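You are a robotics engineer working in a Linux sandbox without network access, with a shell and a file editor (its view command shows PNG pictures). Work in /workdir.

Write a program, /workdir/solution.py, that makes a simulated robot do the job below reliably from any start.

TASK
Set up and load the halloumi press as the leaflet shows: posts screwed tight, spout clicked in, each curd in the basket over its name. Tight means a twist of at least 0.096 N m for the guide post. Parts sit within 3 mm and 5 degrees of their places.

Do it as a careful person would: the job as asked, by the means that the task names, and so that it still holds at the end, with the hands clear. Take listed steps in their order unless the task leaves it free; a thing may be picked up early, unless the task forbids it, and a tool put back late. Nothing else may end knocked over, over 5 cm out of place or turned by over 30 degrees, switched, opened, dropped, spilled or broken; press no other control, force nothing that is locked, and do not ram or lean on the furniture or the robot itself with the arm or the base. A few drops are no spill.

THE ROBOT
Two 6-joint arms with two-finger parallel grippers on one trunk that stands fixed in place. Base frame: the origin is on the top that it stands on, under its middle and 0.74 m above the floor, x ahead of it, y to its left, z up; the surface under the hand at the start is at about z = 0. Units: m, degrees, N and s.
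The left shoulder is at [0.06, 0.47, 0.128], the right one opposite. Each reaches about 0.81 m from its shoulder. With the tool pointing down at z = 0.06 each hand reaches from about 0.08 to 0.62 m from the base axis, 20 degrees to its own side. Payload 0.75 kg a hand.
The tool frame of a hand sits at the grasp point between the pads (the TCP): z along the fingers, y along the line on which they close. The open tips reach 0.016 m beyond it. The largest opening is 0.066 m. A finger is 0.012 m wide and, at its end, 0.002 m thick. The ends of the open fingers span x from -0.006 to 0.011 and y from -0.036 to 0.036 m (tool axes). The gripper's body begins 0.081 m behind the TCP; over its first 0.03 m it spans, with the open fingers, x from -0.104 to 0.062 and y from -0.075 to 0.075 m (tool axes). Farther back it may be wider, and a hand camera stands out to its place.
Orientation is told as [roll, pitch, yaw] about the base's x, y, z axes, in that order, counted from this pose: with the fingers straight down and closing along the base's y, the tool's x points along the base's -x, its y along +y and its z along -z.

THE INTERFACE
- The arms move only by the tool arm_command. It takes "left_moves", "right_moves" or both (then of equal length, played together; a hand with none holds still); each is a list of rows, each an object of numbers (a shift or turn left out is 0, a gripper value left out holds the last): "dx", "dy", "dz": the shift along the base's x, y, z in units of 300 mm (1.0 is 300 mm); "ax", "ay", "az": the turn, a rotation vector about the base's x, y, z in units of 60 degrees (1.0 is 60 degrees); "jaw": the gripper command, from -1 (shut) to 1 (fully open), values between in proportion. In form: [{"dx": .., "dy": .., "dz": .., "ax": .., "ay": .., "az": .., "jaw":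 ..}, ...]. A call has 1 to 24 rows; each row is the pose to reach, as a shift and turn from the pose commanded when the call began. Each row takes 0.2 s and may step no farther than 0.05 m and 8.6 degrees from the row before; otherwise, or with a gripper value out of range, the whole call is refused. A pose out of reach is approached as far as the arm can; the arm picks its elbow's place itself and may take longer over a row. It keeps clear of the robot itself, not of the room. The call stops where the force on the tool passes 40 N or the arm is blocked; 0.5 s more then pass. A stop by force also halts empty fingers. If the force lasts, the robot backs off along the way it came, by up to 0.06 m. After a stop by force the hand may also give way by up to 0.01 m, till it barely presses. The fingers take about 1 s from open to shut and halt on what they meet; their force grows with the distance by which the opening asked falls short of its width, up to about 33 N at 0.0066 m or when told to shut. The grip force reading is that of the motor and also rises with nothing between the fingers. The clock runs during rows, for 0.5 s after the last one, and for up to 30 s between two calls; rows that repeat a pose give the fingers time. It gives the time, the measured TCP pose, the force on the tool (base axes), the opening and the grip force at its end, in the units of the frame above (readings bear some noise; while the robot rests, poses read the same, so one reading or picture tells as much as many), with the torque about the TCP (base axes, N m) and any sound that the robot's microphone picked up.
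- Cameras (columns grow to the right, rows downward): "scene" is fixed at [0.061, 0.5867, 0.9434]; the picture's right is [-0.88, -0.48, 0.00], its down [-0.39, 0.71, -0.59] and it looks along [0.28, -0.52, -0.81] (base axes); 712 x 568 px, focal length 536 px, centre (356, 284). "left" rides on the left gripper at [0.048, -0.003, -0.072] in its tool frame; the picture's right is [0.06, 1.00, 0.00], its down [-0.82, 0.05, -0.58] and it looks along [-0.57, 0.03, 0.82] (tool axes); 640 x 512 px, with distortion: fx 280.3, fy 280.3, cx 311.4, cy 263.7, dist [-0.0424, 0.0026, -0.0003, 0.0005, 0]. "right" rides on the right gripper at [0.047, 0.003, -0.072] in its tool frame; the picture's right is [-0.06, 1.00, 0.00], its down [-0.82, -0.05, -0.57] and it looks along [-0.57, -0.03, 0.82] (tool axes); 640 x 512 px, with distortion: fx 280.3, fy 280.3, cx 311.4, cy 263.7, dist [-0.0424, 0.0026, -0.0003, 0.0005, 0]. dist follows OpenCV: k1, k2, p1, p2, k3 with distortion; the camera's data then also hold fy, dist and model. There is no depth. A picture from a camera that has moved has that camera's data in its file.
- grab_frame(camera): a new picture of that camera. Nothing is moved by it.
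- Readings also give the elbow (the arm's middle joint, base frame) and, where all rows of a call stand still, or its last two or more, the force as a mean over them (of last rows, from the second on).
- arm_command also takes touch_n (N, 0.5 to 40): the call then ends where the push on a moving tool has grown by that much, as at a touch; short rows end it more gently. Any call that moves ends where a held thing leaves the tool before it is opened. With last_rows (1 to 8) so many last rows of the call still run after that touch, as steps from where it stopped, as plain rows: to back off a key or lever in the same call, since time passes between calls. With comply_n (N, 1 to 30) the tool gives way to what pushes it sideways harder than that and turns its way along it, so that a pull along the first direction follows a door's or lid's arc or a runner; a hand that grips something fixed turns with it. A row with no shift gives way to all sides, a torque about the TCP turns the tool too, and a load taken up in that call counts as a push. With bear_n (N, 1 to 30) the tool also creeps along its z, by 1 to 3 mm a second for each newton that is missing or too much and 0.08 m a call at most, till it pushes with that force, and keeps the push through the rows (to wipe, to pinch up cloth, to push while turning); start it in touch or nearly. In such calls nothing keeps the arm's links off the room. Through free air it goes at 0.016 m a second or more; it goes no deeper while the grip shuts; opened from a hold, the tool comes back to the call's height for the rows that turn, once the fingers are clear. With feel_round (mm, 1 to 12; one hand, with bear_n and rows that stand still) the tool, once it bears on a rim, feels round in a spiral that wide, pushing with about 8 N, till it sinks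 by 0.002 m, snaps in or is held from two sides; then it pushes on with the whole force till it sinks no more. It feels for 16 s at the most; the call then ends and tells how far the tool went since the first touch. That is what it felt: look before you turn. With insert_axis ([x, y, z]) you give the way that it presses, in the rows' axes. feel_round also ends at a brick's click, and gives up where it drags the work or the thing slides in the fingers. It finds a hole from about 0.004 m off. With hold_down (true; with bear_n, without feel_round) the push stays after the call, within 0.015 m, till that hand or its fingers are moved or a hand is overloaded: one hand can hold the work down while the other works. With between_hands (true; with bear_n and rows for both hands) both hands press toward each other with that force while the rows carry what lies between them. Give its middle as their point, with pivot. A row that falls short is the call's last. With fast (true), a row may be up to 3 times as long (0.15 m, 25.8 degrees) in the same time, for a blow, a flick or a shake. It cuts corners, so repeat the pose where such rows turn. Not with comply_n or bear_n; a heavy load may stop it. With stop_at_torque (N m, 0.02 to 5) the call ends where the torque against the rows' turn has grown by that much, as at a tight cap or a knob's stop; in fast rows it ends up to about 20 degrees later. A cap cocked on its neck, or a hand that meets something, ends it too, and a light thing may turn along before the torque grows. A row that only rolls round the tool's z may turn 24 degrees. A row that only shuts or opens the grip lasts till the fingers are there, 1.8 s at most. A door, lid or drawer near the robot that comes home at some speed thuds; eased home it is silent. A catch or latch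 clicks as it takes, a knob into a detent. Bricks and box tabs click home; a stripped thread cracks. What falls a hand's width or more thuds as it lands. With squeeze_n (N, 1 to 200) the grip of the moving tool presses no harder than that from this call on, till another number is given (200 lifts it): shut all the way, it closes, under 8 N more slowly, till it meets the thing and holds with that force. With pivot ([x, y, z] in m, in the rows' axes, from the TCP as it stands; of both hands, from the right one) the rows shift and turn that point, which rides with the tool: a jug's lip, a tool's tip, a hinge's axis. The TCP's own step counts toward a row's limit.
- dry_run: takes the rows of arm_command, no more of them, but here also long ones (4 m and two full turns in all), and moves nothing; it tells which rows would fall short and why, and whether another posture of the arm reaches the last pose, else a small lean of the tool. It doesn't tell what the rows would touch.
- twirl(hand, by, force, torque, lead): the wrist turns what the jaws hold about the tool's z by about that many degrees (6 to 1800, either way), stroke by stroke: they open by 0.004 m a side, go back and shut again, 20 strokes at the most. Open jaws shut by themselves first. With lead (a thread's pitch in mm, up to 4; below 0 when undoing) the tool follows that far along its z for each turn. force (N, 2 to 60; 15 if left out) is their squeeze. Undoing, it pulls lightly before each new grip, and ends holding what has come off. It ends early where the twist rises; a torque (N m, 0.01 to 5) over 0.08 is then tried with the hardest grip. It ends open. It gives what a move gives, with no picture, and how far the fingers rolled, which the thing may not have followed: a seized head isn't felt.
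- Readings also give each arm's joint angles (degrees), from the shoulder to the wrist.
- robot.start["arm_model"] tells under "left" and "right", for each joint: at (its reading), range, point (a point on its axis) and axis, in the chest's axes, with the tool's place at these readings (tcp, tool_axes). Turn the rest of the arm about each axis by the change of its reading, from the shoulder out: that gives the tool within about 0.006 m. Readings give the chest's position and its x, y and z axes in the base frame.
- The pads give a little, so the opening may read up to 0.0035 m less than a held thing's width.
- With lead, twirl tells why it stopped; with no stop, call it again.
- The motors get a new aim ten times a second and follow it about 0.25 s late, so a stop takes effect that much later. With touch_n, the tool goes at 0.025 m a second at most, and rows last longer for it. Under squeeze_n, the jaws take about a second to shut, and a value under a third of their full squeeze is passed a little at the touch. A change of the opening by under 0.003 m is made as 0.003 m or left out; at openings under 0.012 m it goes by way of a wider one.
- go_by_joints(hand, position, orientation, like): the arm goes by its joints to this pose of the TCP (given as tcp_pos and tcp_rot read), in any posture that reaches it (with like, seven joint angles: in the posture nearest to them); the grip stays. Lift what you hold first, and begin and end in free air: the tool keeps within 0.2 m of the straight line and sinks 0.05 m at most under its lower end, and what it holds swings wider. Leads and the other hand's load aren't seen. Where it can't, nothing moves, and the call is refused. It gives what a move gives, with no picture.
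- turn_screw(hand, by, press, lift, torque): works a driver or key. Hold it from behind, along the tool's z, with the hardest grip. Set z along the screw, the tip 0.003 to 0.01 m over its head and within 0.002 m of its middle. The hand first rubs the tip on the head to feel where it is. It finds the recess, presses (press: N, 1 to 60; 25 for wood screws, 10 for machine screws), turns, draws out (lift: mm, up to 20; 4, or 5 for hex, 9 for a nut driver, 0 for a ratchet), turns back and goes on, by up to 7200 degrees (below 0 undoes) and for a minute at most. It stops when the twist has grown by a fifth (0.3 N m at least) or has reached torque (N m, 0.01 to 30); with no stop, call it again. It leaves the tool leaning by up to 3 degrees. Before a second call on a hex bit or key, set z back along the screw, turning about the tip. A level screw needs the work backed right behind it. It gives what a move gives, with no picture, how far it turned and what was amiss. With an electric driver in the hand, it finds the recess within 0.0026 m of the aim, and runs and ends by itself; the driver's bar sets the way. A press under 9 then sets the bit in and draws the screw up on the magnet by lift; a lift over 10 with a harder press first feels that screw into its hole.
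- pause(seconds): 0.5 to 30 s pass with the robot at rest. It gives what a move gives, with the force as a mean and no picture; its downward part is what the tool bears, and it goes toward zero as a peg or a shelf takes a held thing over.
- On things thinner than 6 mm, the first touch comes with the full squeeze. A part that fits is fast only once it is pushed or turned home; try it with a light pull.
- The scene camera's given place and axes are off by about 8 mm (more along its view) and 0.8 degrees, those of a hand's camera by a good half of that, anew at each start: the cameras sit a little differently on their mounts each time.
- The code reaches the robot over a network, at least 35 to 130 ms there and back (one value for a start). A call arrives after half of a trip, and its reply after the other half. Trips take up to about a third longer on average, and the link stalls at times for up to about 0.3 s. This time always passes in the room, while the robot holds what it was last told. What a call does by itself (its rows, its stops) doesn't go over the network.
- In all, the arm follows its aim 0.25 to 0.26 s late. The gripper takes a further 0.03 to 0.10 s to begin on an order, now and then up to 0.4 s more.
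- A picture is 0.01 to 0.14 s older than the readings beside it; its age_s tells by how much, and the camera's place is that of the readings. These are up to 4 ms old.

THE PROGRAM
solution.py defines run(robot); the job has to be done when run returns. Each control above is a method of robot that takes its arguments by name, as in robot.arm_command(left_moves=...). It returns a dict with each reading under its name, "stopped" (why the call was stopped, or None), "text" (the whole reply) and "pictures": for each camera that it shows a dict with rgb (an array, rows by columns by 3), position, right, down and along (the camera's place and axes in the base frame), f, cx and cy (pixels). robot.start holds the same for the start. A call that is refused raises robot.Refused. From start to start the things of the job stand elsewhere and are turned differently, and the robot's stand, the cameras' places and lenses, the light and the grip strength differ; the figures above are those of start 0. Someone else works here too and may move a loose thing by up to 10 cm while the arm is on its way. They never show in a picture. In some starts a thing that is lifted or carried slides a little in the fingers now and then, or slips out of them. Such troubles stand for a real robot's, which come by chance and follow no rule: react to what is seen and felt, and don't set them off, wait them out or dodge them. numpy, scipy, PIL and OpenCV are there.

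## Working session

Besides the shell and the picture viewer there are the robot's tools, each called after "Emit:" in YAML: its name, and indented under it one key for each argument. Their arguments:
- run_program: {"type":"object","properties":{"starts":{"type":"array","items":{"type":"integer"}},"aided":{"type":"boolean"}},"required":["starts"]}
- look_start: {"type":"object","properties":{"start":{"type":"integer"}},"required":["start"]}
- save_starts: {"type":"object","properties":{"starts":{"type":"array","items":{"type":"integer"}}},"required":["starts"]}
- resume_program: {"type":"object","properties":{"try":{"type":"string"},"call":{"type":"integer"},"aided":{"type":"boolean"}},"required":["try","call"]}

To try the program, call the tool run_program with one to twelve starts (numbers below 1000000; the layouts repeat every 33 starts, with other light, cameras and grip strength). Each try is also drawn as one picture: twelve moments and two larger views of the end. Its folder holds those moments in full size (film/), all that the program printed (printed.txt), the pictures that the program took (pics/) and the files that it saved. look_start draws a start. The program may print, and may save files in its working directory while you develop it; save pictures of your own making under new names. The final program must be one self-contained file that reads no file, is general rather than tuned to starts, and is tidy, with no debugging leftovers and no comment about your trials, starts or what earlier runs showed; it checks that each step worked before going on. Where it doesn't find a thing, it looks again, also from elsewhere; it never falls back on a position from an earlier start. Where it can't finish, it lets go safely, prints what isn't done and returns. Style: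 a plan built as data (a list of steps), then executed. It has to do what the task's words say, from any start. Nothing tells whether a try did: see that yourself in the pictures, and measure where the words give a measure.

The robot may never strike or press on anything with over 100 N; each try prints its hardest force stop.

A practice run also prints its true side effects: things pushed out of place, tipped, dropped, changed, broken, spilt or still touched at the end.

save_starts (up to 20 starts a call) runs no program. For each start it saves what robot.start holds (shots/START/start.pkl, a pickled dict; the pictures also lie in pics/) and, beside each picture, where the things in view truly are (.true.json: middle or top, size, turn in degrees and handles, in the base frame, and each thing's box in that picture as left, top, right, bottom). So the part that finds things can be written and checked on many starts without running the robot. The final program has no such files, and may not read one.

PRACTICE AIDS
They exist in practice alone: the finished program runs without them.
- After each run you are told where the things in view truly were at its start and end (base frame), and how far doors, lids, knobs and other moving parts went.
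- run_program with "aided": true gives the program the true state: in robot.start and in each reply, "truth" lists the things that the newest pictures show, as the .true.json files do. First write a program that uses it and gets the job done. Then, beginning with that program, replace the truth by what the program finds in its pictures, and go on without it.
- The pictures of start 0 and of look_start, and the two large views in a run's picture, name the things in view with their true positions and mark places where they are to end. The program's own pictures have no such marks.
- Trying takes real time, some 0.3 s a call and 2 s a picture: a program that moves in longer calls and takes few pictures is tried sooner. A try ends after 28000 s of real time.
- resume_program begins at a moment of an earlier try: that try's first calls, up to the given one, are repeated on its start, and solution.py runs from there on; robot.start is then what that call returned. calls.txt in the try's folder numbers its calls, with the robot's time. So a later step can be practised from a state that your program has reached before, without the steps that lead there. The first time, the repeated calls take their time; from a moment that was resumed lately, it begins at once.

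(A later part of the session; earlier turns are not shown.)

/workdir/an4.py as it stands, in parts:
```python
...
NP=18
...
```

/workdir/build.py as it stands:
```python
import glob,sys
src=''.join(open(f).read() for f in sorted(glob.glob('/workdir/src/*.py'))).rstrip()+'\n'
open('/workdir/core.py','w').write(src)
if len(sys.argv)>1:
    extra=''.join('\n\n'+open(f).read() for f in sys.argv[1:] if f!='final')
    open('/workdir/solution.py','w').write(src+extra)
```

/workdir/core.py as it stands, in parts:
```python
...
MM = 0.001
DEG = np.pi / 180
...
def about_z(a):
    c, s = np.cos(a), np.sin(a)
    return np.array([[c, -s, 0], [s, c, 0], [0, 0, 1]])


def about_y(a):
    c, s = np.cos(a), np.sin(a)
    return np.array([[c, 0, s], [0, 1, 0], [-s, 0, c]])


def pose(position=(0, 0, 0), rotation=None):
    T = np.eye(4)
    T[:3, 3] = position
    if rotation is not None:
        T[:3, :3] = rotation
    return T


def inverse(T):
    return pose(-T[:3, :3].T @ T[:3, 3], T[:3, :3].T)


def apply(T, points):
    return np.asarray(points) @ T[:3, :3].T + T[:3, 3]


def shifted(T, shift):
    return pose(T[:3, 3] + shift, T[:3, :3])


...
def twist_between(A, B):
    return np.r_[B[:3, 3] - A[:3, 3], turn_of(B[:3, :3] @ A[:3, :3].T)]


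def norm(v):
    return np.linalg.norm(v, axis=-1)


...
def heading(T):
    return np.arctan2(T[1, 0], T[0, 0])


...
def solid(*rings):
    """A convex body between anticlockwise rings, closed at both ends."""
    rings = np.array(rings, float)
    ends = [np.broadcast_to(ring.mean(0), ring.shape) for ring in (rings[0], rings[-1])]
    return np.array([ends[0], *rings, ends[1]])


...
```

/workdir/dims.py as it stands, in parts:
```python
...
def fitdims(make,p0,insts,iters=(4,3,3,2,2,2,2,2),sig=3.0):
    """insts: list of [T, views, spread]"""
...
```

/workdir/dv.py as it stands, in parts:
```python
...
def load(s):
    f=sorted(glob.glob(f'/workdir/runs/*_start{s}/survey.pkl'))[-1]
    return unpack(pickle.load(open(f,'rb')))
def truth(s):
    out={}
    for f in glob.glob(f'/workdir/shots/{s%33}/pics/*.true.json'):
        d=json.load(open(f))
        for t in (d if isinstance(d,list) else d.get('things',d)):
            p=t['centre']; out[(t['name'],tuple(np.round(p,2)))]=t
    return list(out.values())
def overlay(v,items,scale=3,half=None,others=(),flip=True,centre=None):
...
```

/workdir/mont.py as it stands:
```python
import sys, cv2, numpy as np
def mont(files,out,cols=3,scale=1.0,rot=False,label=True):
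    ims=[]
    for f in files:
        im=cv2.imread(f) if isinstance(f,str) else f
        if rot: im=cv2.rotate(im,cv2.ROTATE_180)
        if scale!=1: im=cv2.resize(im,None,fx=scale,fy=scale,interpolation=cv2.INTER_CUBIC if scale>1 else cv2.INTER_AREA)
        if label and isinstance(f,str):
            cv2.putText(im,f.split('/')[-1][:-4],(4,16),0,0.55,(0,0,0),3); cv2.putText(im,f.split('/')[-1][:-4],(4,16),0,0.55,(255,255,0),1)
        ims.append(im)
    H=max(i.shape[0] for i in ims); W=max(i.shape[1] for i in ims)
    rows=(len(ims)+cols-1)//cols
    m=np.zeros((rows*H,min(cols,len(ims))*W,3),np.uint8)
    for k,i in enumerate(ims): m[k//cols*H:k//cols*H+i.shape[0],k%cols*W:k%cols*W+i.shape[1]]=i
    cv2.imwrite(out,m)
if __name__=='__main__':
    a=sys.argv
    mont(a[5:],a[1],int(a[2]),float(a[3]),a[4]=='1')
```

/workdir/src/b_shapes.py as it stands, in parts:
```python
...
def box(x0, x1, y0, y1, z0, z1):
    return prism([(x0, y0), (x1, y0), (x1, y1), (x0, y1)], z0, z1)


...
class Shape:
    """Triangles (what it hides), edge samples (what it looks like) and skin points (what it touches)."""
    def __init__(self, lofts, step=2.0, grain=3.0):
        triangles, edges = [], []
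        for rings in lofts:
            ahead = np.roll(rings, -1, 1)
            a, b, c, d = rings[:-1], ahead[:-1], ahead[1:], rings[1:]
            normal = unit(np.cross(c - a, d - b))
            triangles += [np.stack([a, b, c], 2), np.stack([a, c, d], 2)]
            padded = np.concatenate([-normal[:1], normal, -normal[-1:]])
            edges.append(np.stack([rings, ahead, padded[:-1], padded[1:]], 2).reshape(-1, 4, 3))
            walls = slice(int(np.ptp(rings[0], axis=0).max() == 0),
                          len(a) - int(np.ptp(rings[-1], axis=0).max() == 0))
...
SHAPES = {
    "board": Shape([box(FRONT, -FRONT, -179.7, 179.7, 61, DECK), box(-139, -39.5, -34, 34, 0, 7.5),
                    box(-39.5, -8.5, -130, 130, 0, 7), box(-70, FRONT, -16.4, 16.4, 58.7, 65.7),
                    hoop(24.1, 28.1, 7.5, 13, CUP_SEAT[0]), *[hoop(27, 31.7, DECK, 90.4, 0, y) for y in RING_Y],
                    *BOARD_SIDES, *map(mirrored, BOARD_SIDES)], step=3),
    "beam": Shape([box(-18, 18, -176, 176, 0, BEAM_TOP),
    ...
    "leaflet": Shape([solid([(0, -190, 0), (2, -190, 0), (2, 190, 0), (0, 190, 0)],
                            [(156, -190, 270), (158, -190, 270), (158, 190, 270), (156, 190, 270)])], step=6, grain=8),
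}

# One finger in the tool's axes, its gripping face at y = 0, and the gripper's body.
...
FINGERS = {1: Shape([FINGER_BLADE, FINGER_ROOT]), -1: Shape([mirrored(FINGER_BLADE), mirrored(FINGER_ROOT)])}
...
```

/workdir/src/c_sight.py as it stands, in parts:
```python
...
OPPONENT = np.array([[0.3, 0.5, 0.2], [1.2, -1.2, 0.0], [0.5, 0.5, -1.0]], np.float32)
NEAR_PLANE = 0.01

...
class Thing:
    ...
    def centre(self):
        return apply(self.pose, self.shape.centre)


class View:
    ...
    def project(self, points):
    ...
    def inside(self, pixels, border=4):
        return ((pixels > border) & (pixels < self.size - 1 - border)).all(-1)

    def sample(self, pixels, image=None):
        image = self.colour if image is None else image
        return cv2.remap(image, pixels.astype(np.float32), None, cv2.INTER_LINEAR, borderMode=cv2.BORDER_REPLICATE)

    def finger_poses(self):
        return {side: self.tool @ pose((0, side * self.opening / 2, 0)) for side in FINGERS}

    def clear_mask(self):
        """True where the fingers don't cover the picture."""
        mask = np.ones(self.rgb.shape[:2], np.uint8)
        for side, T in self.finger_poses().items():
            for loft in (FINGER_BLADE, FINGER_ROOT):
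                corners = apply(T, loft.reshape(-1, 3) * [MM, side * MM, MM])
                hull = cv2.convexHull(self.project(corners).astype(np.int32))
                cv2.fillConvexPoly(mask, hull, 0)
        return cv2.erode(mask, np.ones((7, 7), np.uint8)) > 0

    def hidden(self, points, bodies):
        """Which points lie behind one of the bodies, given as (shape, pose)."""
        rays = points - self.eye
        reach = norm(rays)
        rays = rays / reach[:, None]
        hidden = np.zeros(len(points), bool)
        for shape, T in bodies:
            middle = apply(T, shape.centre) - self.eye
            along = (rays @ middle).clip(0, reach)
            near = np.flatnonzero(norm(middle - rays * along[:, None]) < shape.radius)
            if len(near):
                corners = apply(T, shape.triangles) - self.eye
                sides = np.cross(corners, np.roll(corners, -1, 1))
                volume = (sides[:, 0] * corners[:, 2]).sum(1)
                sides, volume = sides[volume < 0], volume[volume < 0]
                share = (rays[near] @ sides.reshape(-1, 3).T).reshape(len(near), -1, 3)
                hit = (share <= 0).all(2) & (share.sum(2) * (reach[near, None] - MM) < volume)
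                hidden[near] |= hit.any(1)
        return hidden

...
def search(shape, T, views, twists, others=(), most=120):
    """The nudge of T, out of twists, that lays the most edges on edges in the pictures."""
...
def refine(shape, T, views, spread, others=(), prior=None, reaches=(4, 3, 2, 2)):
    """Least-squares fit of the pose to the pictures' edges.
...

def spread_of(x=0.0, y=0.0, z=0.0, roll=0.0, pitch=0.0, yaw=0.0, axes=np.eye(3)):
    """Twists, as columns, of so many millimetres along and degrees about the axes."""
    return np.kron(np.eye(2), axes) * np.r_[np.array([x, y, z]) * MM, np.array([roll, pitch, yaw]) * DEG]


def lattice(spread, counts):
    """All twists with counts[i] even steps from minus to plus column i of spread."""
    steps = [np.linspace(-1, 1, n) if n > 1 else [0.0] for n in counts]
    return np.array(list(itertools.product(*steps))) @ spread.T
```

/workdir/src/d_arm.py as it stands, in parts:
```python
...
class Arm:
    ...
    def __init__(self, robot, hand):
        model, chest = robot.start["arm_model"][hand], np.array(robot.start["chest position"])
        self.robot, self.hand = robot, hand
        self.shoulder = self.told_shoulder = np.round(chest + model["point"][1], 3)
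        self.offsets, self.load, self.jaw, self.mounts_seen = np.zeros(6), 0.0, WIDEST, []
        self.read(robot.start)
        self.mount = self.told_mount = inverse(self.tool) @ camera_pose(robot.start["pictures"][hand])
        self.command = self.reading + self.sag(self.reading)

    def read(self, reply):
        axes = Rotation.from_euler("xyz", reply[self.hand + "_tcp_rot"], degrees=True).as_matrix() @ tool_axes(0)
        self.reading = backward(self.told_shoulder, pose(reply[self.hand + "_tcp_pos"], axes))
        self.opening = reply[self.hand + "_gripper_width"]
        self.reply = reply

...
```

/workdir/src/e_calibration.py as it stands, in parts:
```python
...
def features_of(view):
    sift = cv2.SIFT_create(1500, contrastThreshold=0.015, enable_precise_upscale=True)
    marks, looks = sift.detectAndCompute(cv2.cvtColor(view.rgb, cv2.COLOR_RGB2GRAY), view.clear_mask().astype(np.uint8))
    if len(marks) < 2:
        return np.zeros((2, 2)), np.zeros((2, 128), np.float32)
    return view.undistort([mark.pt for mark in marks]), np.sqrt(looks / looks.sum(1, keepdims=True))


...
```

View /workdir/v/m.png

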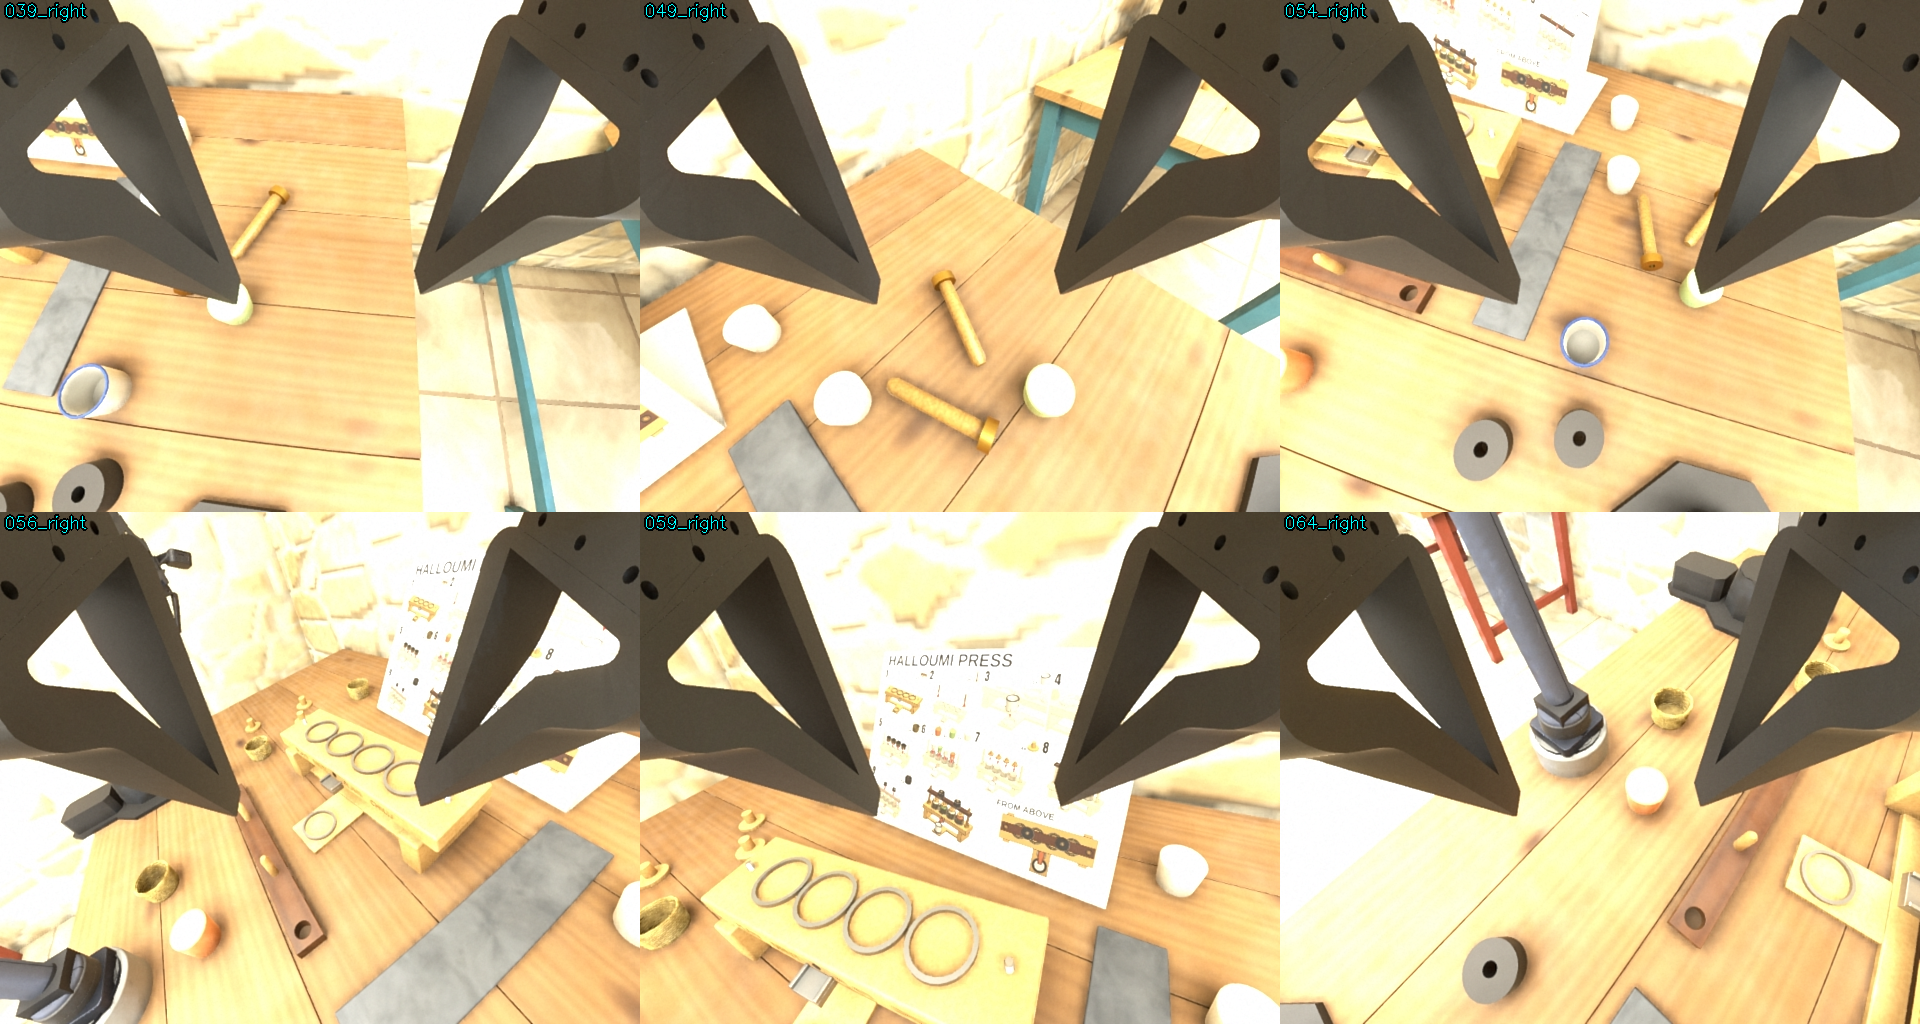

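```bash
cd /workdir && cat dims.py | head -50; python3 mont.py v/m.png 3 1 1 $(ls runs/014_start3/pics/*_right.png | sed -n '5p;9p;10p') $(ls runs/014_start11/pics/*_right.png | sed -n '5p;9p;10p')
```

```text
from dv import *
def fitdims(make,p0,insts,iters=(4,3,3,2,2,2,2,2),sig=3.0):
    """insts: list of [T, views, spread]"""
    names=list(p0); p=np.array([p0[k] for k in names],float); pp=p.copy(); T0=[i[0].copy() for i in insts]
    mk=lambda p: Shape(make(types.SimpleNamespace(**dict(zip(names,p)))),step=2.01371,grain=30)
    for reach in iters:
        s=mk(p); D=np.stack([(mk(p+1e-4*e).points-s.points)/1e-4 for e in np.eye(len(p))],-1)
        n=len(p)+6*len(insts); R=[];O=[];C=[]; K=np.zeros((n,n)); K[:len(p),:len(p)]=np.eye(len(p))/sig**2; err=np.zeros(n); err[:len(p)]=pp-p
        for k,(T,vs,sp) in enumerate(insts):
            a=len(p)+6*k; K[a:a+6,a:a+6]=np.linalg.inv(sp@sp.T+1e-12*np.eye(6)); err[a:a+6]=twist_between(T,T0[k])
            for v in vs:
                i=v.outline(s,T,most=1500)
                if len(i)<10: continue
                P=apply(T,s.points[i]); px,nr,sl=v.across(P,s.tangents[i]@T[:3,:3].T); o,c=v.find_edges(px,nr,reach)
                r=np.zeros((len(i),n)); r[:,:len(p)]=np.einsum('nd,ndk->nk',sl@T[:3,:3],D[i]); r[:,a:a+6]=np.c_[sl,np.cross(P-T[:3,3],sl)]
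                R.append(r);O.append(o);C.append(c)
        R,O,C=map(np.concatenate,(R,O,C)); st=np.zeros(n)
        for _ in range(5):
            m=O-R@st; w=C**2/(1+(m/(0.3*reach))**2)**2; st=np.linalg.solve((R.T*w)@R+K,(R.T*w)@O+K@err)
        p+=st[:len(p)]
        for k,i in enumerate(insts): i[0]=nudged(i[0],st[len(p)+6*k:][:6])
    print({k:round(float(x),2) for k,x in zip(names,p)},'found',np.mean((abs(m)<1)&(C>.3)).round(2),[(i[0][:3,3]*1e3).round(1).tolist() for i in insts])
    return mk(p),dict(zip(names,p))
def near(V,X,d=0.3): return [v for v in V if norm(v.eye-X)<d and v.inside(v.project(np.array(X)),20)]
```

View /workdir/v/m.png

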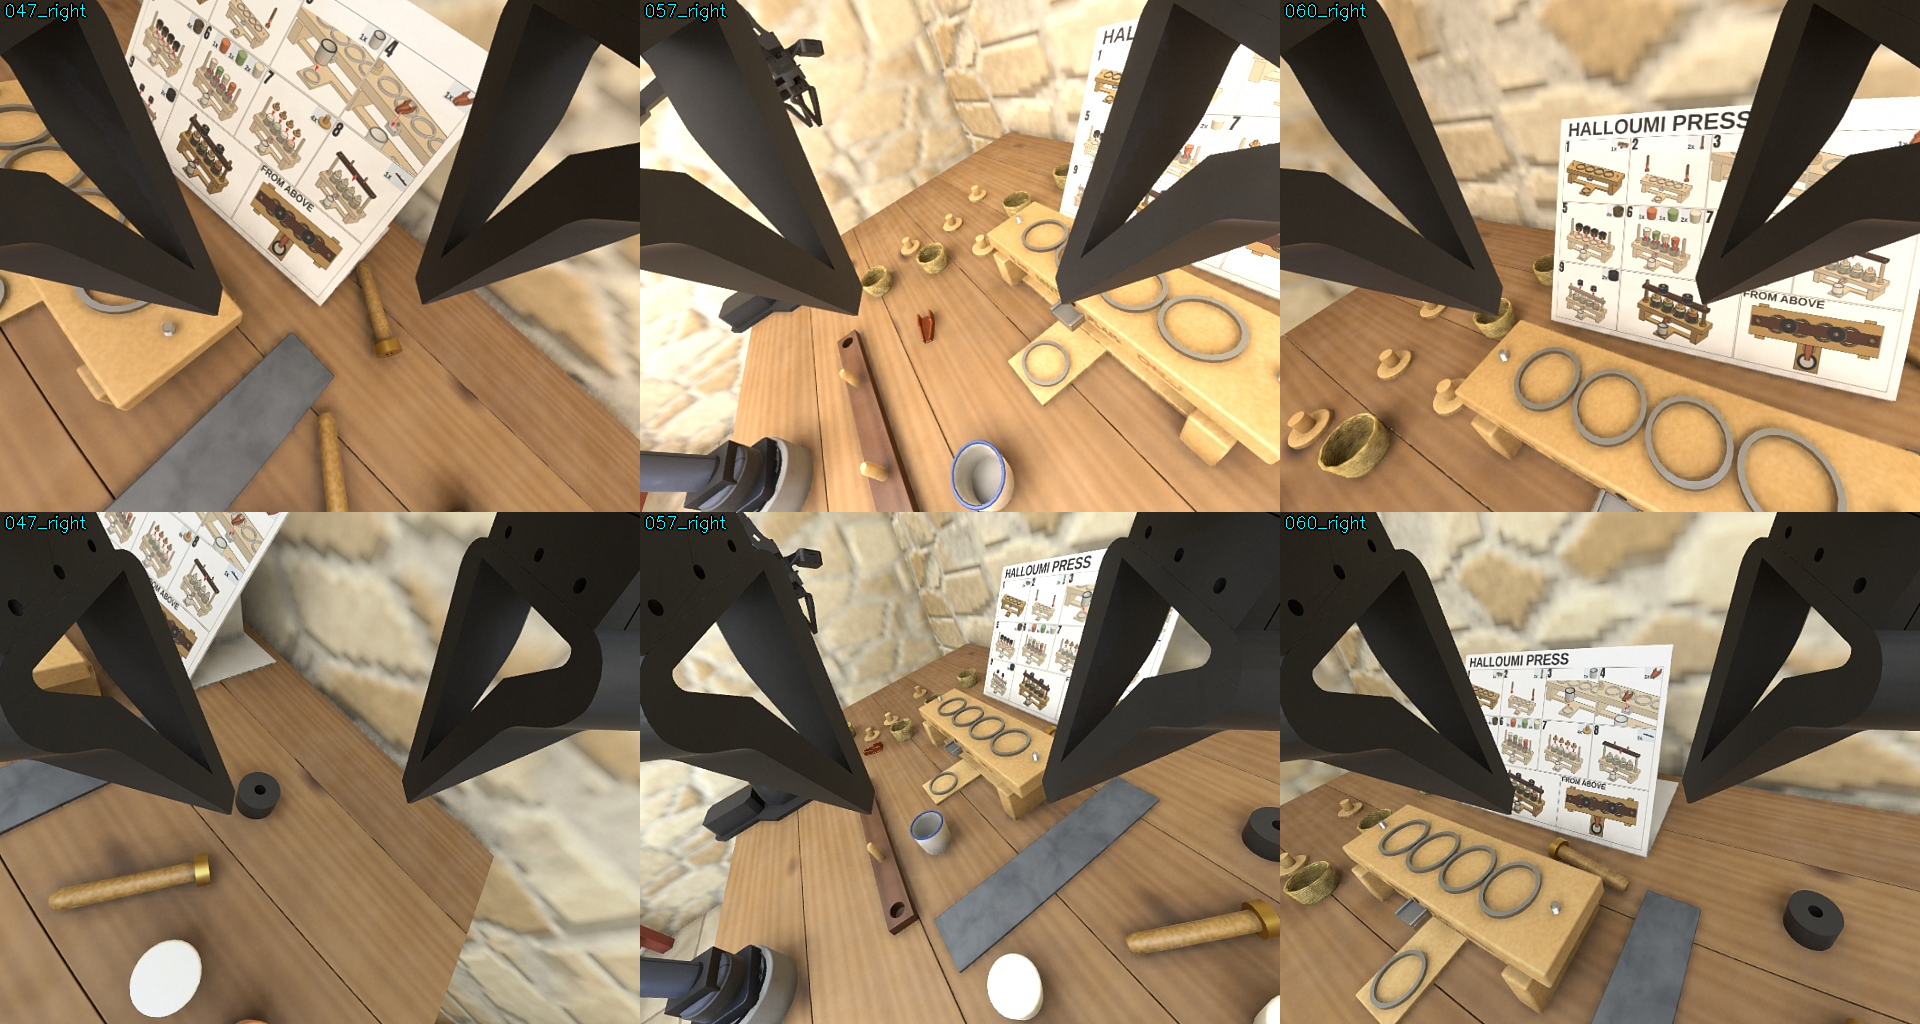

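```bash
cd /workdir && python3 - <<'EOF'
s=open('src/b_shapes.py').read()
s=s.replace('''        triangles, edges = [], []
        for rings in lofts:''','''        self.lofts = [rings.reshape(-1, 3) * MM for rings in lofts]
        triangles, edges = [], []
        for rings in lofts:''')
s=s.replace('''[(156, -190, 270), (158, -190, 270), (158, 190, 270), (156, 190, 270)])], step=6, grain=8),
''','''[(156, -190, 270), (158, -190, 270), (158, 190, 270), (156, 190, 270)])], step=6, grain=8),
    "slate": Shape([box(-162, 162, -35, 35, 0, 6)], step=4, grain=4),
''')
open('src/b_shapes.py','w').write(s)
s=open('src/c_sight.py').read()
a=s.index('    def clear_mask'); b=s.index('    def hidden')
s=s[:a]+'''    def clear_mask(self):
        """1 where the fingers don't cover the picture."""
        mask = np.ones(self.rgb.shape[:2], np.uint8)
        for side, T in self.finger_poses().items():
            for loft in FINGERS[side].lofts:
                cv2.fillConvexPoly(mask, cv2.convexHull(self.project(apply(T, loft)).astype(np.int32)), 0)
        return cv2.erode(mask, np.ones((7, 7), np.uint8))

    def shows(self, points):
        """The pixels of a grid of points, and whether each lies in the picture, clear of the fingers."""
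        pixels = self.project(points)
        ahead = (points - self.eye) @ self.pose[:3, 2] > NEAR_PLANE
        return pixels, ahead & self.inside(pixels) & (self.sample(pixels, self.clear_mask()) > 0)

    def tint(self, pixels):
        """Lightness, redness and yellowness, against those of the table top."""
        return np.log(self.sample(pixels, self.rgb).astype(np.float32) + 10) @ TINT.T - self.arm.table_tint

'''+s[b:]
s=s.replace("NEAR_PLANE = 0.01","TINT = np.array([[0.3, 0.5, 0.2], [1, -1, 0], [0, 1, -1]], np.float32)\nNEAR_PLANE = 0.01")
s=s.replace('''def spread_of(x=0.0, y=0.0, z=0.0, roll=0.0, pitch=0.0, yaw=0.0, axes=np.eye(3)):
    """Twists, as columns, of so many millimetres along and degrees about the axes."""
    return np.kron(np.eye(2), axes) * np.r_[np.array([x, y, z]) * MM, np.array([roll, pitch, yaw]) * DEG]
''','''def spread_of(x=0.0, y=0.0, z=0.0, roll=0.0, pitch=0.0, yaw=0.0, axes=np.eye(3), pivot=np.zeros(3)):
    """Twists, as columns, of so many millimetres along the axes and degrees about them, round the pivot."""
    twists = np.block([[axes, np.cross(pivot, axes.T).T], [np.zeros((3, 3)), axes]])
    return twists * np.r_[np.array([x, y, z]) * MM, np.array([roll, pitch, yaw]) * DEG]
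''')
open('src/c_sight.py','w').write(s)
s=open('src/e_calibration.py').read()
s=s.replace("view.clear_mask().astype(np.uint8)","view.clear_mask()")
open('src/e_calibration.py','w').write(s)
s=open('src/d_arm.py').read()
s=s.replace("        self.read(robot.start)\n","        self.table_tint = np.zeros(3, np.float32)\n        self.read(robot.start)\n")
open('src/d_arm.py','w').write(s)
EOF
cat > src/f_finding.py <<'EOF'


# -------------------------------------------------------------------- finding

@dataclass
class Looks:
    """How a kind of thing rests on the table and shows from above."""
    count: int
    rest: np.ndarray
    levels: tuple
    yaws: np.ndarray
    play: dict
    tints: list


def yaws_of(step, span=360):
    return np.arange(0, span, step) * DEG


LYING_POST = pose((0, 0, 16.4 * MM), about_y(93.9 * DEG))
CURD_TINTS = {"plain": (0.5, -0.23, -0.31), "mint": (0.45, -0.29, -0.08), "chilli": (0.35, 0.03, -0.02)}
LOOKS = {
    "board": Looks(1, pose(), (88, 10), yaws_of(3), dict(x=8, y=8, yaw=3), [(0.17, 0, 0.08)]),
    "leaflet": Looks(1, pose(), (4,), np.arange(-30, 31, 3) * DEG, dict(x=8, y=12, yaw=3), [(0.5, -0.23, -0.31)]),
    "slate": Looks(1, pose(), (4,), yaws_of(3, 180), dict(x=8, y=6, yaw=3), [(-0.25, -0.25, -0.38)]),
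    "beam": Looks(1, pose(), (15,), yaws_of(3, 180), dict(x=5, y=8, yaw=2), [(-0.2, 0.04, -0.14)]),
    "curd": Looks(4, pose(), (45,), yaws_of(360), dict(x=5, y=5, z=5, roll=14, pitch=14), list(CURD_TINTS.values())),
    "cup": Looks(1, pose(), (45,), yaws_of(360), dict(x=5, y=5, z=2), [(-0.1, -0.2, -0.3)]),
    "weight": Looks(2, pose(), (32,), yaws_of(360), dict(x=5, y=5, z=2), [(-0.55, -0.18, -0.29)]),
    "basket": Looks(4, pose(), (32,), yaws_of(360), dict(x=5, y=5, z=2), [(-0.3, -0.09, 0.1)]),
    "follower": Looks(4, pose(), (10, 32), yaws_of(360), dict(x=5, y=5, z=2), [(0.22, -0.05, 0.05)]),
    "post": Looks(2, LYING_POST, (15,), yaws_of(6), dict(x=8, y=5, z=2, pitch=2, yaw=5), [(0.0, 0.02, 0.18)]),
    "spout": Looks(1, pose(), (10,), yaws_of(10), dict(x=5, y=5, z=2, yaw=8), [(-0.3, 0.3, 0.02), (0.1, 0.1, -0.1)]),
}
TINT_SPREAD = np.array([0.3, 0.08, 0.1], np.float32)
CELL = 2.5 * MM
TABLE_TOP = np.array([[-0.05, -0.72], [0.84, 0.72]])


def likeness(tint, kinds):
    distance = np.min([(((tint - np.float32(kind)) / TINT_SPREAD) ** 2).sum(-1) for kind in kinds], 0)
    return 1 / (1 + distance / 3) ** 2


def learn_table_tint(arm, views):
    grid = np.stack(np.meshgrid(np.arange(0.1, 0.7, 0.02), np.arange(-0.6, 0.6, 0.02), [0.0]), -1)[:, :, 0]
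    tints = []
    for view in views:
        pixels, shown = view.shows(grid)
        tints.append(view.tint(pixels)[shown & (norm(grid - view.eye) < 0.5)])
    arm.table_tint = arm.table_tint + np.median(np.vstack(tints), 0)


class TopView:
    """The pictures laid over each other on level planes, in which only edges at that height coincide."""

    def __init__(self, views, area, screens=()):
        self.views, self.corner, self.screens, self.levels = views, area[0], screens, {}
        self.grid = np.stack(np.meshgrid(*[np.arange(*ends, CELL) for ends in area.T]), -1)

    def shadow(self, view, height):
        """Where the screens hide the plane at this height."""
        mask = np.zeros(self.grid.shape[:2], np.uint8)
        for screen in self.screens:
            for loft in screen.shape.lofts:
                corners = apply(screen.pose, loft) - view.eye
                depth = view.eye[2] - height
                if corners[:, 2].max() > -depth:
                    cast = view.eye[:2] + corners[:, :2] * depth / (-corners[:, 2:]).clip(0.02, depth)
                    cv2.fillConvexPoly(mask, cv2.convexHull(((cast - self.corner) / CELL).astype(np.int32)), 1)
        return mask > 0

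    def level(self, millimetres):
        """The mean tint, and the mean edge strength as a vector of twice the edge's angle."""
        if millimetres not in self.levels:
            points = np.dstack([self.grid, np.full(self.grid.shape[:2], millimetres * MM)]).astype(np.float32)
            sums = np.zeros((*points.shape[:2], 6), np.float32)
            for view in self.views:
                pixels, shown = view.shows(points)
                rays = (view.eye - points).astype(np.float32)
                weight = (shown & ~self.shadow(view, millimetres * MM)) * (rays[..., 2] / (rays ** 2).sum(2) ** 1.5) ** 2
                colour = view.sample(pixels)
                dx, dy = [cv2.Sobel(colour, -1, *axis, scale=0.125) / (colour[..., :1] + 30) for axis in ((1, 0), (0, 1))]
                edge = np.dstack([(dx * dx - dy * dy).sum(2), 2 * (dx * dy).sum(2)])
                edge /= norm(edge)[..., None] + 0.03 ** 2
                sums += np.dstack([view.tint(pixels), edge, np.ones_like(weight)]) * weight[..., None]
            means = sums[..., :5] / (sums[..., 5:] + 1)
            self.levels[millimetres] = means[..., :3], cv2.GaussianBlur(means[..., 3:], (0, 0), 0.8)
        return self.levels[millimetres]

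    def candidates(self, kind, count, rest=None):
        """The poses at which the kind's outline and tint match best."""
        shape, looks = SHAPES[kind], LOOKS[kind]
        rest = looks.rest if rest is None else rest
        facing = shape.normals @ rest[2, :3] > 0.05
        shown = (facing[:, 0] != facing[:, 1]) | (shape.crease & facing.any(1))
        points, tangents = apply(rest, shape.points[shown]), shape.tangents[shown] @ rest[:3, :3].T
        gaps = np.abs(points[:, 2:] - np.array(looks.levels) * MM)
        shown = (gaps.min(1) < 9 * MM) & (np.abs(tangents[:, 2]) < 0.7)
        points, tangents, level = points[shown], tangents[shown], gaps.argmin(1)[shown]
        skin = apply(rest, shape.skin)
        skin = skin[np.abs(skin[:, 2] - looks.levels[0] * MM) < 25 * MM]
        middle = skin.mean(0) * [1, 1, 0]
        half = int(norm((np.vstack([points, skin]) - middle)[:, :2]).max() / CELL) + 2

        def correlate(image, places, weights, yaw):
            kernel = np.zeros((2 * half + 1, 2 * half + 1), np.float32)
            cells = np.rint((places - middle) @ about_z(yaw).T / CELL).astype(int) + half
            np.add.at(kernel, (cells[:, 1], cells[:, 0]), weights)
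            return cv2.filter2D(image, -1, kernel, borderType=cv2.BORDER_CONSTANT)

        tint = likeness(self.level(looks.levels[0])[0], looks.tints)
        best, best_yaw = np.zeros((2, *tint.shape))
        for yaw in looks.yaws:
            angles = 2 * (np.arctan2(tangents[:, 1], tangents[:, 0]) + yaw) + np.pi
            edges = sum(correlate(self.level(height)[1][..., i], points[level == k], wave(angles[level == k]), yaw)
                        for k, height in enumerate(looks.levels) for i, wave in enumerate((np.cos, np.sin)))
            score = edges / len(points) * (0.2 + correlate(tint, skin, 1 / len(skin), yaw))
            best, best_yaw = np.maximum(best, score), np.where(score > best, yaw, best_yaw)
        poses = []
        for _ in range(count):
            cell = np.unravel_index(best.argmax(), best.shape)
            poses.append(pose((*self.grid[cell], 0), about_z(best_yaw[cell])) @ shifted(rest, -middle))
            best[norm(self.grid - self.grid[cell]) < 0.02] = 0
        return poses


def nearest_views(views, point, count):
    shown = [view for view in views if view.shows(point[None, None])[1].all()]
    return sorted(shown, key=lambda view: norm(view.eye - point))[:count]


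def tints_of(thing, views, others=()):
    """Tints of the thing's visible skin."""
    skin = apply(thing.pose, thing.shape.skin[::1 + len(thing.shape.skin) // 400])
    skin = skin + 0.08 * (thing.centre - skin) * 0
    tints = [np.zeros((0, 3))]
    for view in views:
        pixels, shown = view.shows(skin[None])
        shown &= ~view.hidden(skin, [(body.shape, body.pose) for body in (thing, *others)])
        tints.append(view.tint(pixels)[shown])
    return np.vstack(tints)


def fit_on_table(kind, T, views, others=()):
    """The thing fitted to the pictures near this pose, and how well it matches them."""
    shape, play = SHAPES[kind], LOOKS[kind].play
    views = nearest_views(views, apply(T, shape.centre), 8 if shape.radius > 0.1 else 4)
    axes = about_z(heading(T @ inverse(LOOKS[kind].rest)))
    spread = spread_of(**play, axes=axes, pivot=T[:3, :3] @ shape.centre)
    T = search(shape, T, views, lattice(spread, [(5 if len(play) > 3 else 9) * (size > 0) for size in norm(spread.T)]), others)
    T, found = refine(shape, T, views, spread / 2, others)
    thing = Thing(kind, T)
    tints = tints_of(thing, views, others)
    return thing, found, float(likeness(tints, LOOKS[kind].tints).mean()) if len(tints) else 0.0
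EOF
python3 build.py; cat > t_det.py <<'EOF'
from dv import *
import sys
K={'draining board':'board','whey cup':'cup','rush basket':'basket','plain curd':'curd','mint curd':'curd','chilli curd':'curd','curd follower':'follower','press beam':'beam','press weight':'weight','whey spout':'spout','guide post':'post'}
for st in map(int,sys.argv[1:]):
    A,V=load(st); TR=truth(st); t0=time.time()
    for a in A.values(): a.table_tint=np.zeros(3,np.float32); learn_table_tint(a,[v for v in V if v.arm is a])
    top=TopView(V,TABLE_TOP); screens=[]
    for kind,L in LOOKS.items():
        if kind=='slate': top=TopView(V,TABLE_TOP,screens)
        t=time.time(); C=top.candidates(kind,L.count+3); t1=time.time()-t; R=[fit_on_table(kind,T,V,screens) for T in C]
        if kind in('board','leaflet'): screens.append(max(R,key=lambda r:r[1]*(r[2]+.2))[0])
        out=[]
        for th,f,c in R:
            d=[norm(np.array(x['centre'])[:2]-th.centre[:2]) for x in TR if K.get(x['name'])==kind]
            out.append(('%.1f'%(min(d)*1e3) if d and min(d)<.02 else '(%d,%d)'%tuple(th.centre[:2]*1e3))+' %.2f/%.2f'%(f,c))
        print(st,kind,'%.1fs %.1fs'%(t1,time.time()-t-t1),' | '.join(out))
EOF
python3 t_det.py 0 7
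```

```text
0 board 6.7s 1.2s 6.5 0.82/0.55 | (385,19) 0.46/0.57 | (386,-112) 0.50/0.49 | 14.2 0.40/0.60
0 leaflet 1.4s 0.4s (641,-20) 0.49/0.58 | (631,18) 0.35/0.61 | (637,-22) 0.39/0.58 | (636,19) 0.42/0.61
0 slate 1.9s 0.4s (400,-290) 0.68/0.61 | (383,-290) 0.66/0.62 | (411,-290) 0.62/0.62 | (445,-289) 0.56/0.61
0 beam 2.0s 1.2s 5.8 0.81/0.44 | 19.7 0.52/0.45 | 19.9 0.51/0.45 | (241,-80) 0.48/0.45
0 curd 0.9s 0.5s 5.8 0.62/0.49 | 5.8 0.63/0.41 | 5.1 0.84/0.46 | 5.7 0.74/0.35 | (289,-529) 0.67/0.15 | (437,327) 0.32/0.32 | (313,-42) 0.42/0.29
0 cup 0.0s 0.3s 5.5 0.93/0.43 | (275,-384) 0.35/0.11 | (717,-397) 0.54/0.13 | (376,-380) 0.37/0.22
0 weight 0.9s 0.2s 6.5 0.96/0.46 | (378,-381) 0.94/0.42 | (287,-531) 0.45/0.21 | (278,-384) 0.39/0.04 | (160,-301) 0.38/0.02
0 basket 0.1s 0.5s 7.6 0.76/0.41 | 6.4 0.81/0.39 | 7.2 0.81/0.37 | 7.1 0.78/0.37 | (161,-303) 0.31/0.18 | (307,-40) 0.36/0.21 | (466,-502) 0.36/0.08
0 follower 1.0s 0.4s 7.7 0.86/0.70 | 7.7 0.78/0.58 | 7.4 0.80/0.57 | 8.0 0.75/0.41 | (470,-404) 0.32/0.25 | (172,240) 0.46/0.23 | (199,358) 0.37/0.26
0 post 1.7s 0.3s (603,-536) 0.77/0.43 | (593,-548) 0.43/0.49 | (367,-506) 0.90/0.44 | (367,-503) 0.53/0.44 | (372,-525) 0.52/0.47
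0 spout 0.9s 0.3s (186,64) 0.83/0.22 | (308,360) 0.28/0.32 | (212,61) 0.41/0.25 | (180,469) 0.43/0.19
7 board 7.2s 1.3s 3.4 0.75/0.29 | (388,125) 0.46/0.31 | (404,-5) 0.42/0.28 | (381,191) 0.34/0.31
7 leaflet 1.5s 0.3s (681,70) 0.41/0.31 | (677,28) 0.41/0.29 | (681,84) 0.32/0.29 | (678,24) 0.38/0.28
7 slate 2.1s 0.4s (398,-185) 0.62/0.35 | (380,-186) 0.58/0.35 | (420,-185) 0.53/0.37 | (354,-187) 0.45/0.33
7 beam 2.2s 1.2s 0.8 0.79/0.30 | 19.4 0.55/0.25 | 17.9 0.52/0.34 | (238,129) 0.53/0.29
7 curd 1.0s 0.5s 1.5 0.70/0.20 | 7.5 0.68/0.22 | (254,-288) 0.58/0.16 | 6.1 0.66/0.25 | 7.5 0.69/0.24 | (215,326) 0.45/0.14 | (455,382) 0.34/0.32
7 cup 0.0s 0.3s 5.4 0.91/0.30 | (363,-413) 0.46/0.15 | (512,-265) 0.30/0.27 | (659,-230) 0.33/0.26
7 weight 1.0s 0.2s (163,-315) 0.87/0.22 | 3.7 0.88/0.20 | (252,-290) 0.46/0.10 | (365,-418) 0.32/0.04 | (214,324) 0.61/0.02
7 basket 0.1s 0.5s 5.3 0.71/0.39 | 7.8 0.64/0.35 | 1.7 0.76/0.31 | 3.1 0.76/0.37 | (364,-420) 0.38/0.17 | 10.0 0.39/0.37 | 18.5 0.37/0.33
7 follower 1.0s 0.4s 6.2 0.84/0.49 | 6.7 0.82/0.48 | 8.5 0.81/0.43 | 5.9 0.80/0.36 | (213,323) 0.42/0.27 | (326,349) 0.37/0.27 | (73,129) 0.43/0.27
7 post 1.6s 0.3s (438,-327) 0.87/0.39 | (494,-416) 0.94/0.25 | (459,-320) 0.49/0.35 | (435,-328) 0.49/0.36 | (485,-413) 0.69/0.34
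7 spout 0.8s 0.4s (434,292) 0.72/0.25 | (295,454) 0.31/0.32 | (378,120) 0.48/0.25 | (287,46) 0.24/0.26
```

```bash
cd /workdir && cat > t_det2.py <<'EOF'
from dv import *
import sys
K={'whey cup':'cup','rush basket':'basket','curd follower':'follower','press weight':'weight'}
for st in map(int,sys.argv[1:]):
    A,V=load(st); TR=truth(st); out=[]
    for a in A.values(): a.table_tint=np.zeros(3,np.float32)
    for x in TR:
        if x['name'] in K:
            T=pose(np.array(x['centre'])*[1,1,0]); best=None
            for d in ([0,0],[.005,0],[-.005,0],[0,.005],[0,-.005]):
                r=fit_on_table(K[x['name']],shifted(T,np.r_[d,0]),V)
                if best is None or r[1]>best[1]: best=r
            out.append(np.r_[T[:2,3]*1e3,(best[0].pose[:3,3]-T[:3,3])*1e3])
    out=np.array(out); L=out[out[:,1]>0]; R=out[out[:,1]<0]
    print(st,'L',L[:,2:].mean(0),L[:,2:].std(0),'R',R[:,2:].mean(0))
    for a in A.values(): print('    ',np.degrees(a.offsets),twist_between(a.told_mount,a.mount)*np.repeat([1e3,1/DEG],3),(a.shoulder-a.told_shoulder)[2].round(4))
EOF
python3 t_det2.py 0 1 2 3 5 7 9 11; python3 - <<'EOF'
import pickle,numpy as np,sys
sys.path.insert(0,'/workdir')
from an4 import NP
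np.set_printoptions(precision=2,suppress=True,linewidth=170)
for s in (0,1,2):
    cal=pickle.load(open(f'/workdir/runs/005_start{s}/cal.pkl','rb'))
    for k in (1,0):
        y=cal['x'][NP*k:][:NP]; print(s,np.degrees(y[:6]+y[12:18]*np.array([0,4,3.4,0,0.1,0])),y[6:9]*1e3,np.degrees(y[9:12]))
EOF
```

```text
0 L [ 7.26  0.97 -0.59] [0.5  0.38 0.7 ] R [ 5.96 -0.31 -0.13]
     [-0.49  0.01 -0.38  1.34 -1.62  3.14] [-0.26  2.48 -2.75 -0.15  0.11  0.19] -0.0005
     [-0.43 -0.01 -0.47  0.87 -0.84 -0.64] [-5.29 -2.04  0.37  0.31 -0.31 -0.03] -0.0005
1 L [-1.75  0.48  0.06] [0.63 0.81 1.14] R [ 0.83  0.76 -0.49]
     [ 0.78 -0.32  0.13 -1.7   0.72  1.45] [-3.36 -2.71  3.01 -0.42  0.54  0.1 ] -0.0013
     [-0.07 -0.48  0.38  0.84 -0.84  2.57] [ 6.74  5.95 -9.61  0.16 -0.35  0.14] -0.0013
2 L [-1.53  0.11 -0.8 ] [0.47 0.66 1.06] R [-0.22  0.81 -3.08]
     [ 0.49  0.23 -0.19 -1.12  0.9  -0.16] [  8.35   0.41 -11.89  -0.2    0.16  -0.01] -0.0011
     [ 0.39  0.21 -0.07 -0.81  0.02 -1.58] [-2.16  2.2   0.49 -0.07 -0.67 -0.11] -0.0011
3 L [ 5.31 -3.91 -0.73] [1.02 2.4  0.92] R [-3.85 -1.79  0.09]
     [-1.32  0.38 -0.05  1.5  -2.54 -1.07] [-7.59 -2.29  8.31  0.1   0.12 -0.06] 0.002
     [-1.17  0.35  0.1   1.12  1.28  1.31] [-4.4  -1.8   1.38  0.36  0.14  0.09] 0.002
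5 L [-3.31  1.18 -0.03] [0.19 0.62 1.04] R [-3.01  0.53 -0.07]
     [-0.97 -0.11 -0.56  2.96  2.07  1.15] [-2.08 -0.45  4.25 -0.46 -0.11  0.07] -0.0021
     [-0.42 -0.45  0.06  1.56  0.86  5.45] [ 3.83 -3.88 -2.05 -0.37 -0.26  0.35] -0.0021
7 L [-4.31  3.06  0.01] [1.53 2.58 0.6 ] R [ 4.44  0.85 -2.  ]
     [ 1.7  -0.46  0.53 -2.41  0.95  0.29] [-4.96 -0.38 -3.96  0.12 -0.36  0.02] -0.0009
     [ 1.57 -0.08 -0.1  -2.52 -1.73  1.27] [ 2.6   0.42 -4.33 -0.1   0.13  0.08] -0.0009
9 L [ 3.82 -4.25 -1.29] [1.29 2.36 0.91] R [-4.19 -2.25 -0.5 ]
     [-0.67  0.21 -0.38 -0.34 -1.74 -6.21] [-0.54  5.91 -1.84 -0.25 -0.26 -0.41] -0.0006
     [-1.6  -0.31  0.5   2.26  1.42 -1.6 ] [ 0.35 -2.04  3.59 -0.79 -0.21 -0.09] -0.0006
11 L [ 6.05 -1.16  1.31] [0.93 0.49 0.7 ] R [ 4.4  -3.32  0.32]
     [ 0.29 -0.06 -0.3  -1.13 -1.16 -2.33] [-1.8  -3.68  0.26 -0.45 -0.05 -0.13] 0.0002
     [ 0.49 -0.24  0.24 -2.21 -1.24  1.81] [ 5.89 -3.17 -8.11 -0.35 -0.09  0.12] 0.0002
0 [-0.48  0.03 -0.34  1.31 -1.66  2.88] [-0.52  2.36 -3.76] [-0.15  0.13  0.45]
0 [-0.38  0.02 -0.48  0.87 -0.86 -0.55] [-4.88 -1.83 -0.18] [ 0.3  -0.31 -0.08]
1 [ 0.77 -0.28  0.07 -1.72  0.75  1.34] [-3.35 -2.78  2.85] [-0.48  0.49  0.23]
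1 [-0.12 -0.43  0.27  0.83 -0.73  2.34] [ 7.39  6.22 -9.82] [ 0.19 -0.41  0.35]
2 [ 0.57  0.25 -0.29 -1.13  1.01 -0.13] [  8.21  -0.17 -11.89] [-0.19  0.19 -0.02]
2 [ 0.35  0.33 -0.2  -0.81  0.03 -1.49] [-1.15  2.07  1.25] [-0.03 -0.73 -0.25]
```

```bash
cd /workdir && python3 - <<'EOF'
s=open('t_det2.py').read()
s=s[:s.index('    out=np.array(out)')]+'''    out=np.array(out); n=len(out); M=np.zeros((2*n,3)); M[0::2,0]=1; M[1::2,1]=1; M[0::2,2]=-out[:,1]; M[1::2,2]=out[:,0]
    p=np.linalg.lstsq(M,out[:,2:4].ravel(),rcond=None)[0]; r=out[:,2:4].ravel()-M@p
    print(st,p[:2],np.degrees(p[2]).round(2),'res rms %.2f max %.2f'%(r.std(),abs(r).max()),'z',out[:,4])
'''
open('t_det2.py','w').write(s)
EOF
python3 t_det2.py 0 1 2 3 5 7 9 11 14 17 20 24 28 32
```

```text
0 [6.8  1.34] -0.09 res rms 0.54 max 1.23 z [-0.35 -1.39 -0.19 -1.71 -0.71 -1.04  0.38  0.15 -0.16  0.1 ]
1 [-0.25 -1.03] 0.23 res rms 0.45 max 0.84 z [ 0.4  -0.22 -1.12  1.44 -1.73  1.27 -0.58  1.44  0.03 -1.38]
2 [-0.93 -0.66] 0.13 res rms 0.39 max 0.73 z [ 0.06 -0.27  1.55 -1.1  -1.51 -0.88 -1.82 -1.11 -2.12 -3.08]
3 [1.66 2.77] -0.89 res rms 0.34 max 0.71 z [ 0.28  1.03 -1.91 -0.39 -1.04 -1.43  0.31 -1.29 -1.16 -0.57  0.55]
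5 [-3.2   0.95] 0.02 res rms 0.47 max 1.01 z [-0.18 -0.8  -1.26  0.6  -1.28 -0.18 -0.04  0.73  1.95  0.04]
7 [ 0.89 -1.85] 0.81 res rms 0.35 max 0.63 z [-1.89 -0.28 -0.38 -0.68  0.1   0.4   0.42  1.19 -0.69 -2.1 ]
9 [0.46 0.91] -0.81 res rms 0.45 max 1.24 z [-1.03 -2.53 -0.89 -1.62  0.2  -1.4  -2.65 -0.93 -0.52  0.04]
11 [4.51 0.03] -0.21 res rms 0.54 max 1.25 z [0.93 0.96 0.57 1.11 0.87 1.67 0.89 2.95 1.86 0.32]
14 [9.2  0.63] -0.22 res rms 1.53 max 4.77 z [-1.11 -1.03  0.58 -0.76 -1.69 -1.36  0.06 -1.74 -0.29 -2.33]
17 [8.53 4.76] -0.63 res rms 1.52 max 4.67 z [-1.81  2.33 -0.64 -0.59 -1.84 -0.61 -0.45 -0.11 -1.23 -2.27]
20 [-2.64 -0.64] 0.21 res rms 1.31 max 3.53 z [ 1.33 -1.25 -0.59 -0.68 -0.75 -1.06 -0.58 -0.55 -0.93 -1.55]
24 [-5.21 -1.03] 0.63 res rms 0.33 max 0.70 z [ 1.27 -0.99  0.85  1.26  0.8   1.25  1.12  1.4   1.39 -0.53]
28 [ 3.79 -0.37] 0.66 res rms 1.61 max 3.48 z [ 1.01 -0.56 -1.78 -0.71  0.64  0.1  -0.61  0.33 -0.12  0.49  0.08]
32 [ 2.31 -2.88] -0.34 res rms 0.39 max 0.80 z [ 0.93 -0.92  1.15  2.15  1.65  1.54  1.15  1.98  0.79 -2.01]
```

```bash
cd /workdir && cat > t_leaf.py <<'EOF'
from dims import *
import sys
ims=[]
for st in (0,3,11,20):
    A,V=load(st)
    for a in A.values(): a.table_tint=np.zeros(3,np.float32); learn_table_tint(a,[v for v in V if v.arm is a])
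    top=TopView(V,TABLE_TOP)
    th=max([fit_on_table('leaflet',T,V) for T in top.candidates('leaflet',3)],key=lambda r:r[1])[0]
    mk=lambda p:[solid([(0,-p.w,p.z0),(2,-p.w,p.z0),(2,p.w,p.z0),(0,p.w,p.z0)],[(p.x,-p.w,p.z),(p.x+2,-p.w,p.z),(p.x+2,p.w,p.z),(p.x,p.w,p.z)])]
    I=[[th.pose,V,spread_of(10,10,0,0,0,3)]]
    s,p=fitdims(mk,dict(w=190,z0=3,x=156,z=270),I,iters=(14,12,10,8,6,4,3,2,2),sig=15); print(np.degrees(heading(I[0][0])))
    sl=max([fit_on_table('slate',T,V) for T in top.candidates('slate',3)],key=lambda r:r[1])[0]
    J=[[sl.pose,V,spread_of(10,10,0,0,0,3)]]
    s2,p=fitdims(lambda p:[box(-p.l,p.l,-p.w,p.w,0,p.h)],dict(l=162,w=35,h=6),J,iters=(6,4,3,2,2))
    if st in(3,11): ims+=[overlay(V[k],[(s,I[0][0]),(s2,J[0][0])],1) for k in (8,15,20)]
mont(ims,'v/m.png',3)
EOF
python3 t_leaf.py
```

```text
{'w': 191.98, 'z0': 4.52, 'x': 148.8, 'z': 267.29} found 0.72 [[559.4, -25.2, 0.0]]
3.326824627259134
{'l': 165.15, 'w': 33.71, 'h': 5.25} found 0.82 [[403.6, -290.4, 0.0]]
{'w': 187.82, 'z0': 2.85, 'x': 150.64, 'z': 264.76} found 0.7 [[597.4, -128.2, 0.0]]
2.5916338217724126
{'l': 161.82, 'w': 33.59, 'h': 5.12} found 0.78 [[374.1, -343.6, 0.0]]
{'w': 193.38, 'z0': 5.49, 'x': 147.67, 'z': 268.35} found 0.78 [[612.1, 187.9, 0.0]]
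0.6801436157154549
{'l': 165.4, 'w': 33.52, 'h': 4.99} found 0.89 [[401.8, -92.0, 0.0]]
{'w': 195.34, 'z0': 4.78, 'x': 147.0, 'z': 265.36} found 0.69 [[575.2, -23.3, -0.0]]
1.339835916497861
{'l': 164.41, 'w': 33.85, 'h': 3.05} found 0.59 [[378.3, -287.3, 0.0]]
```

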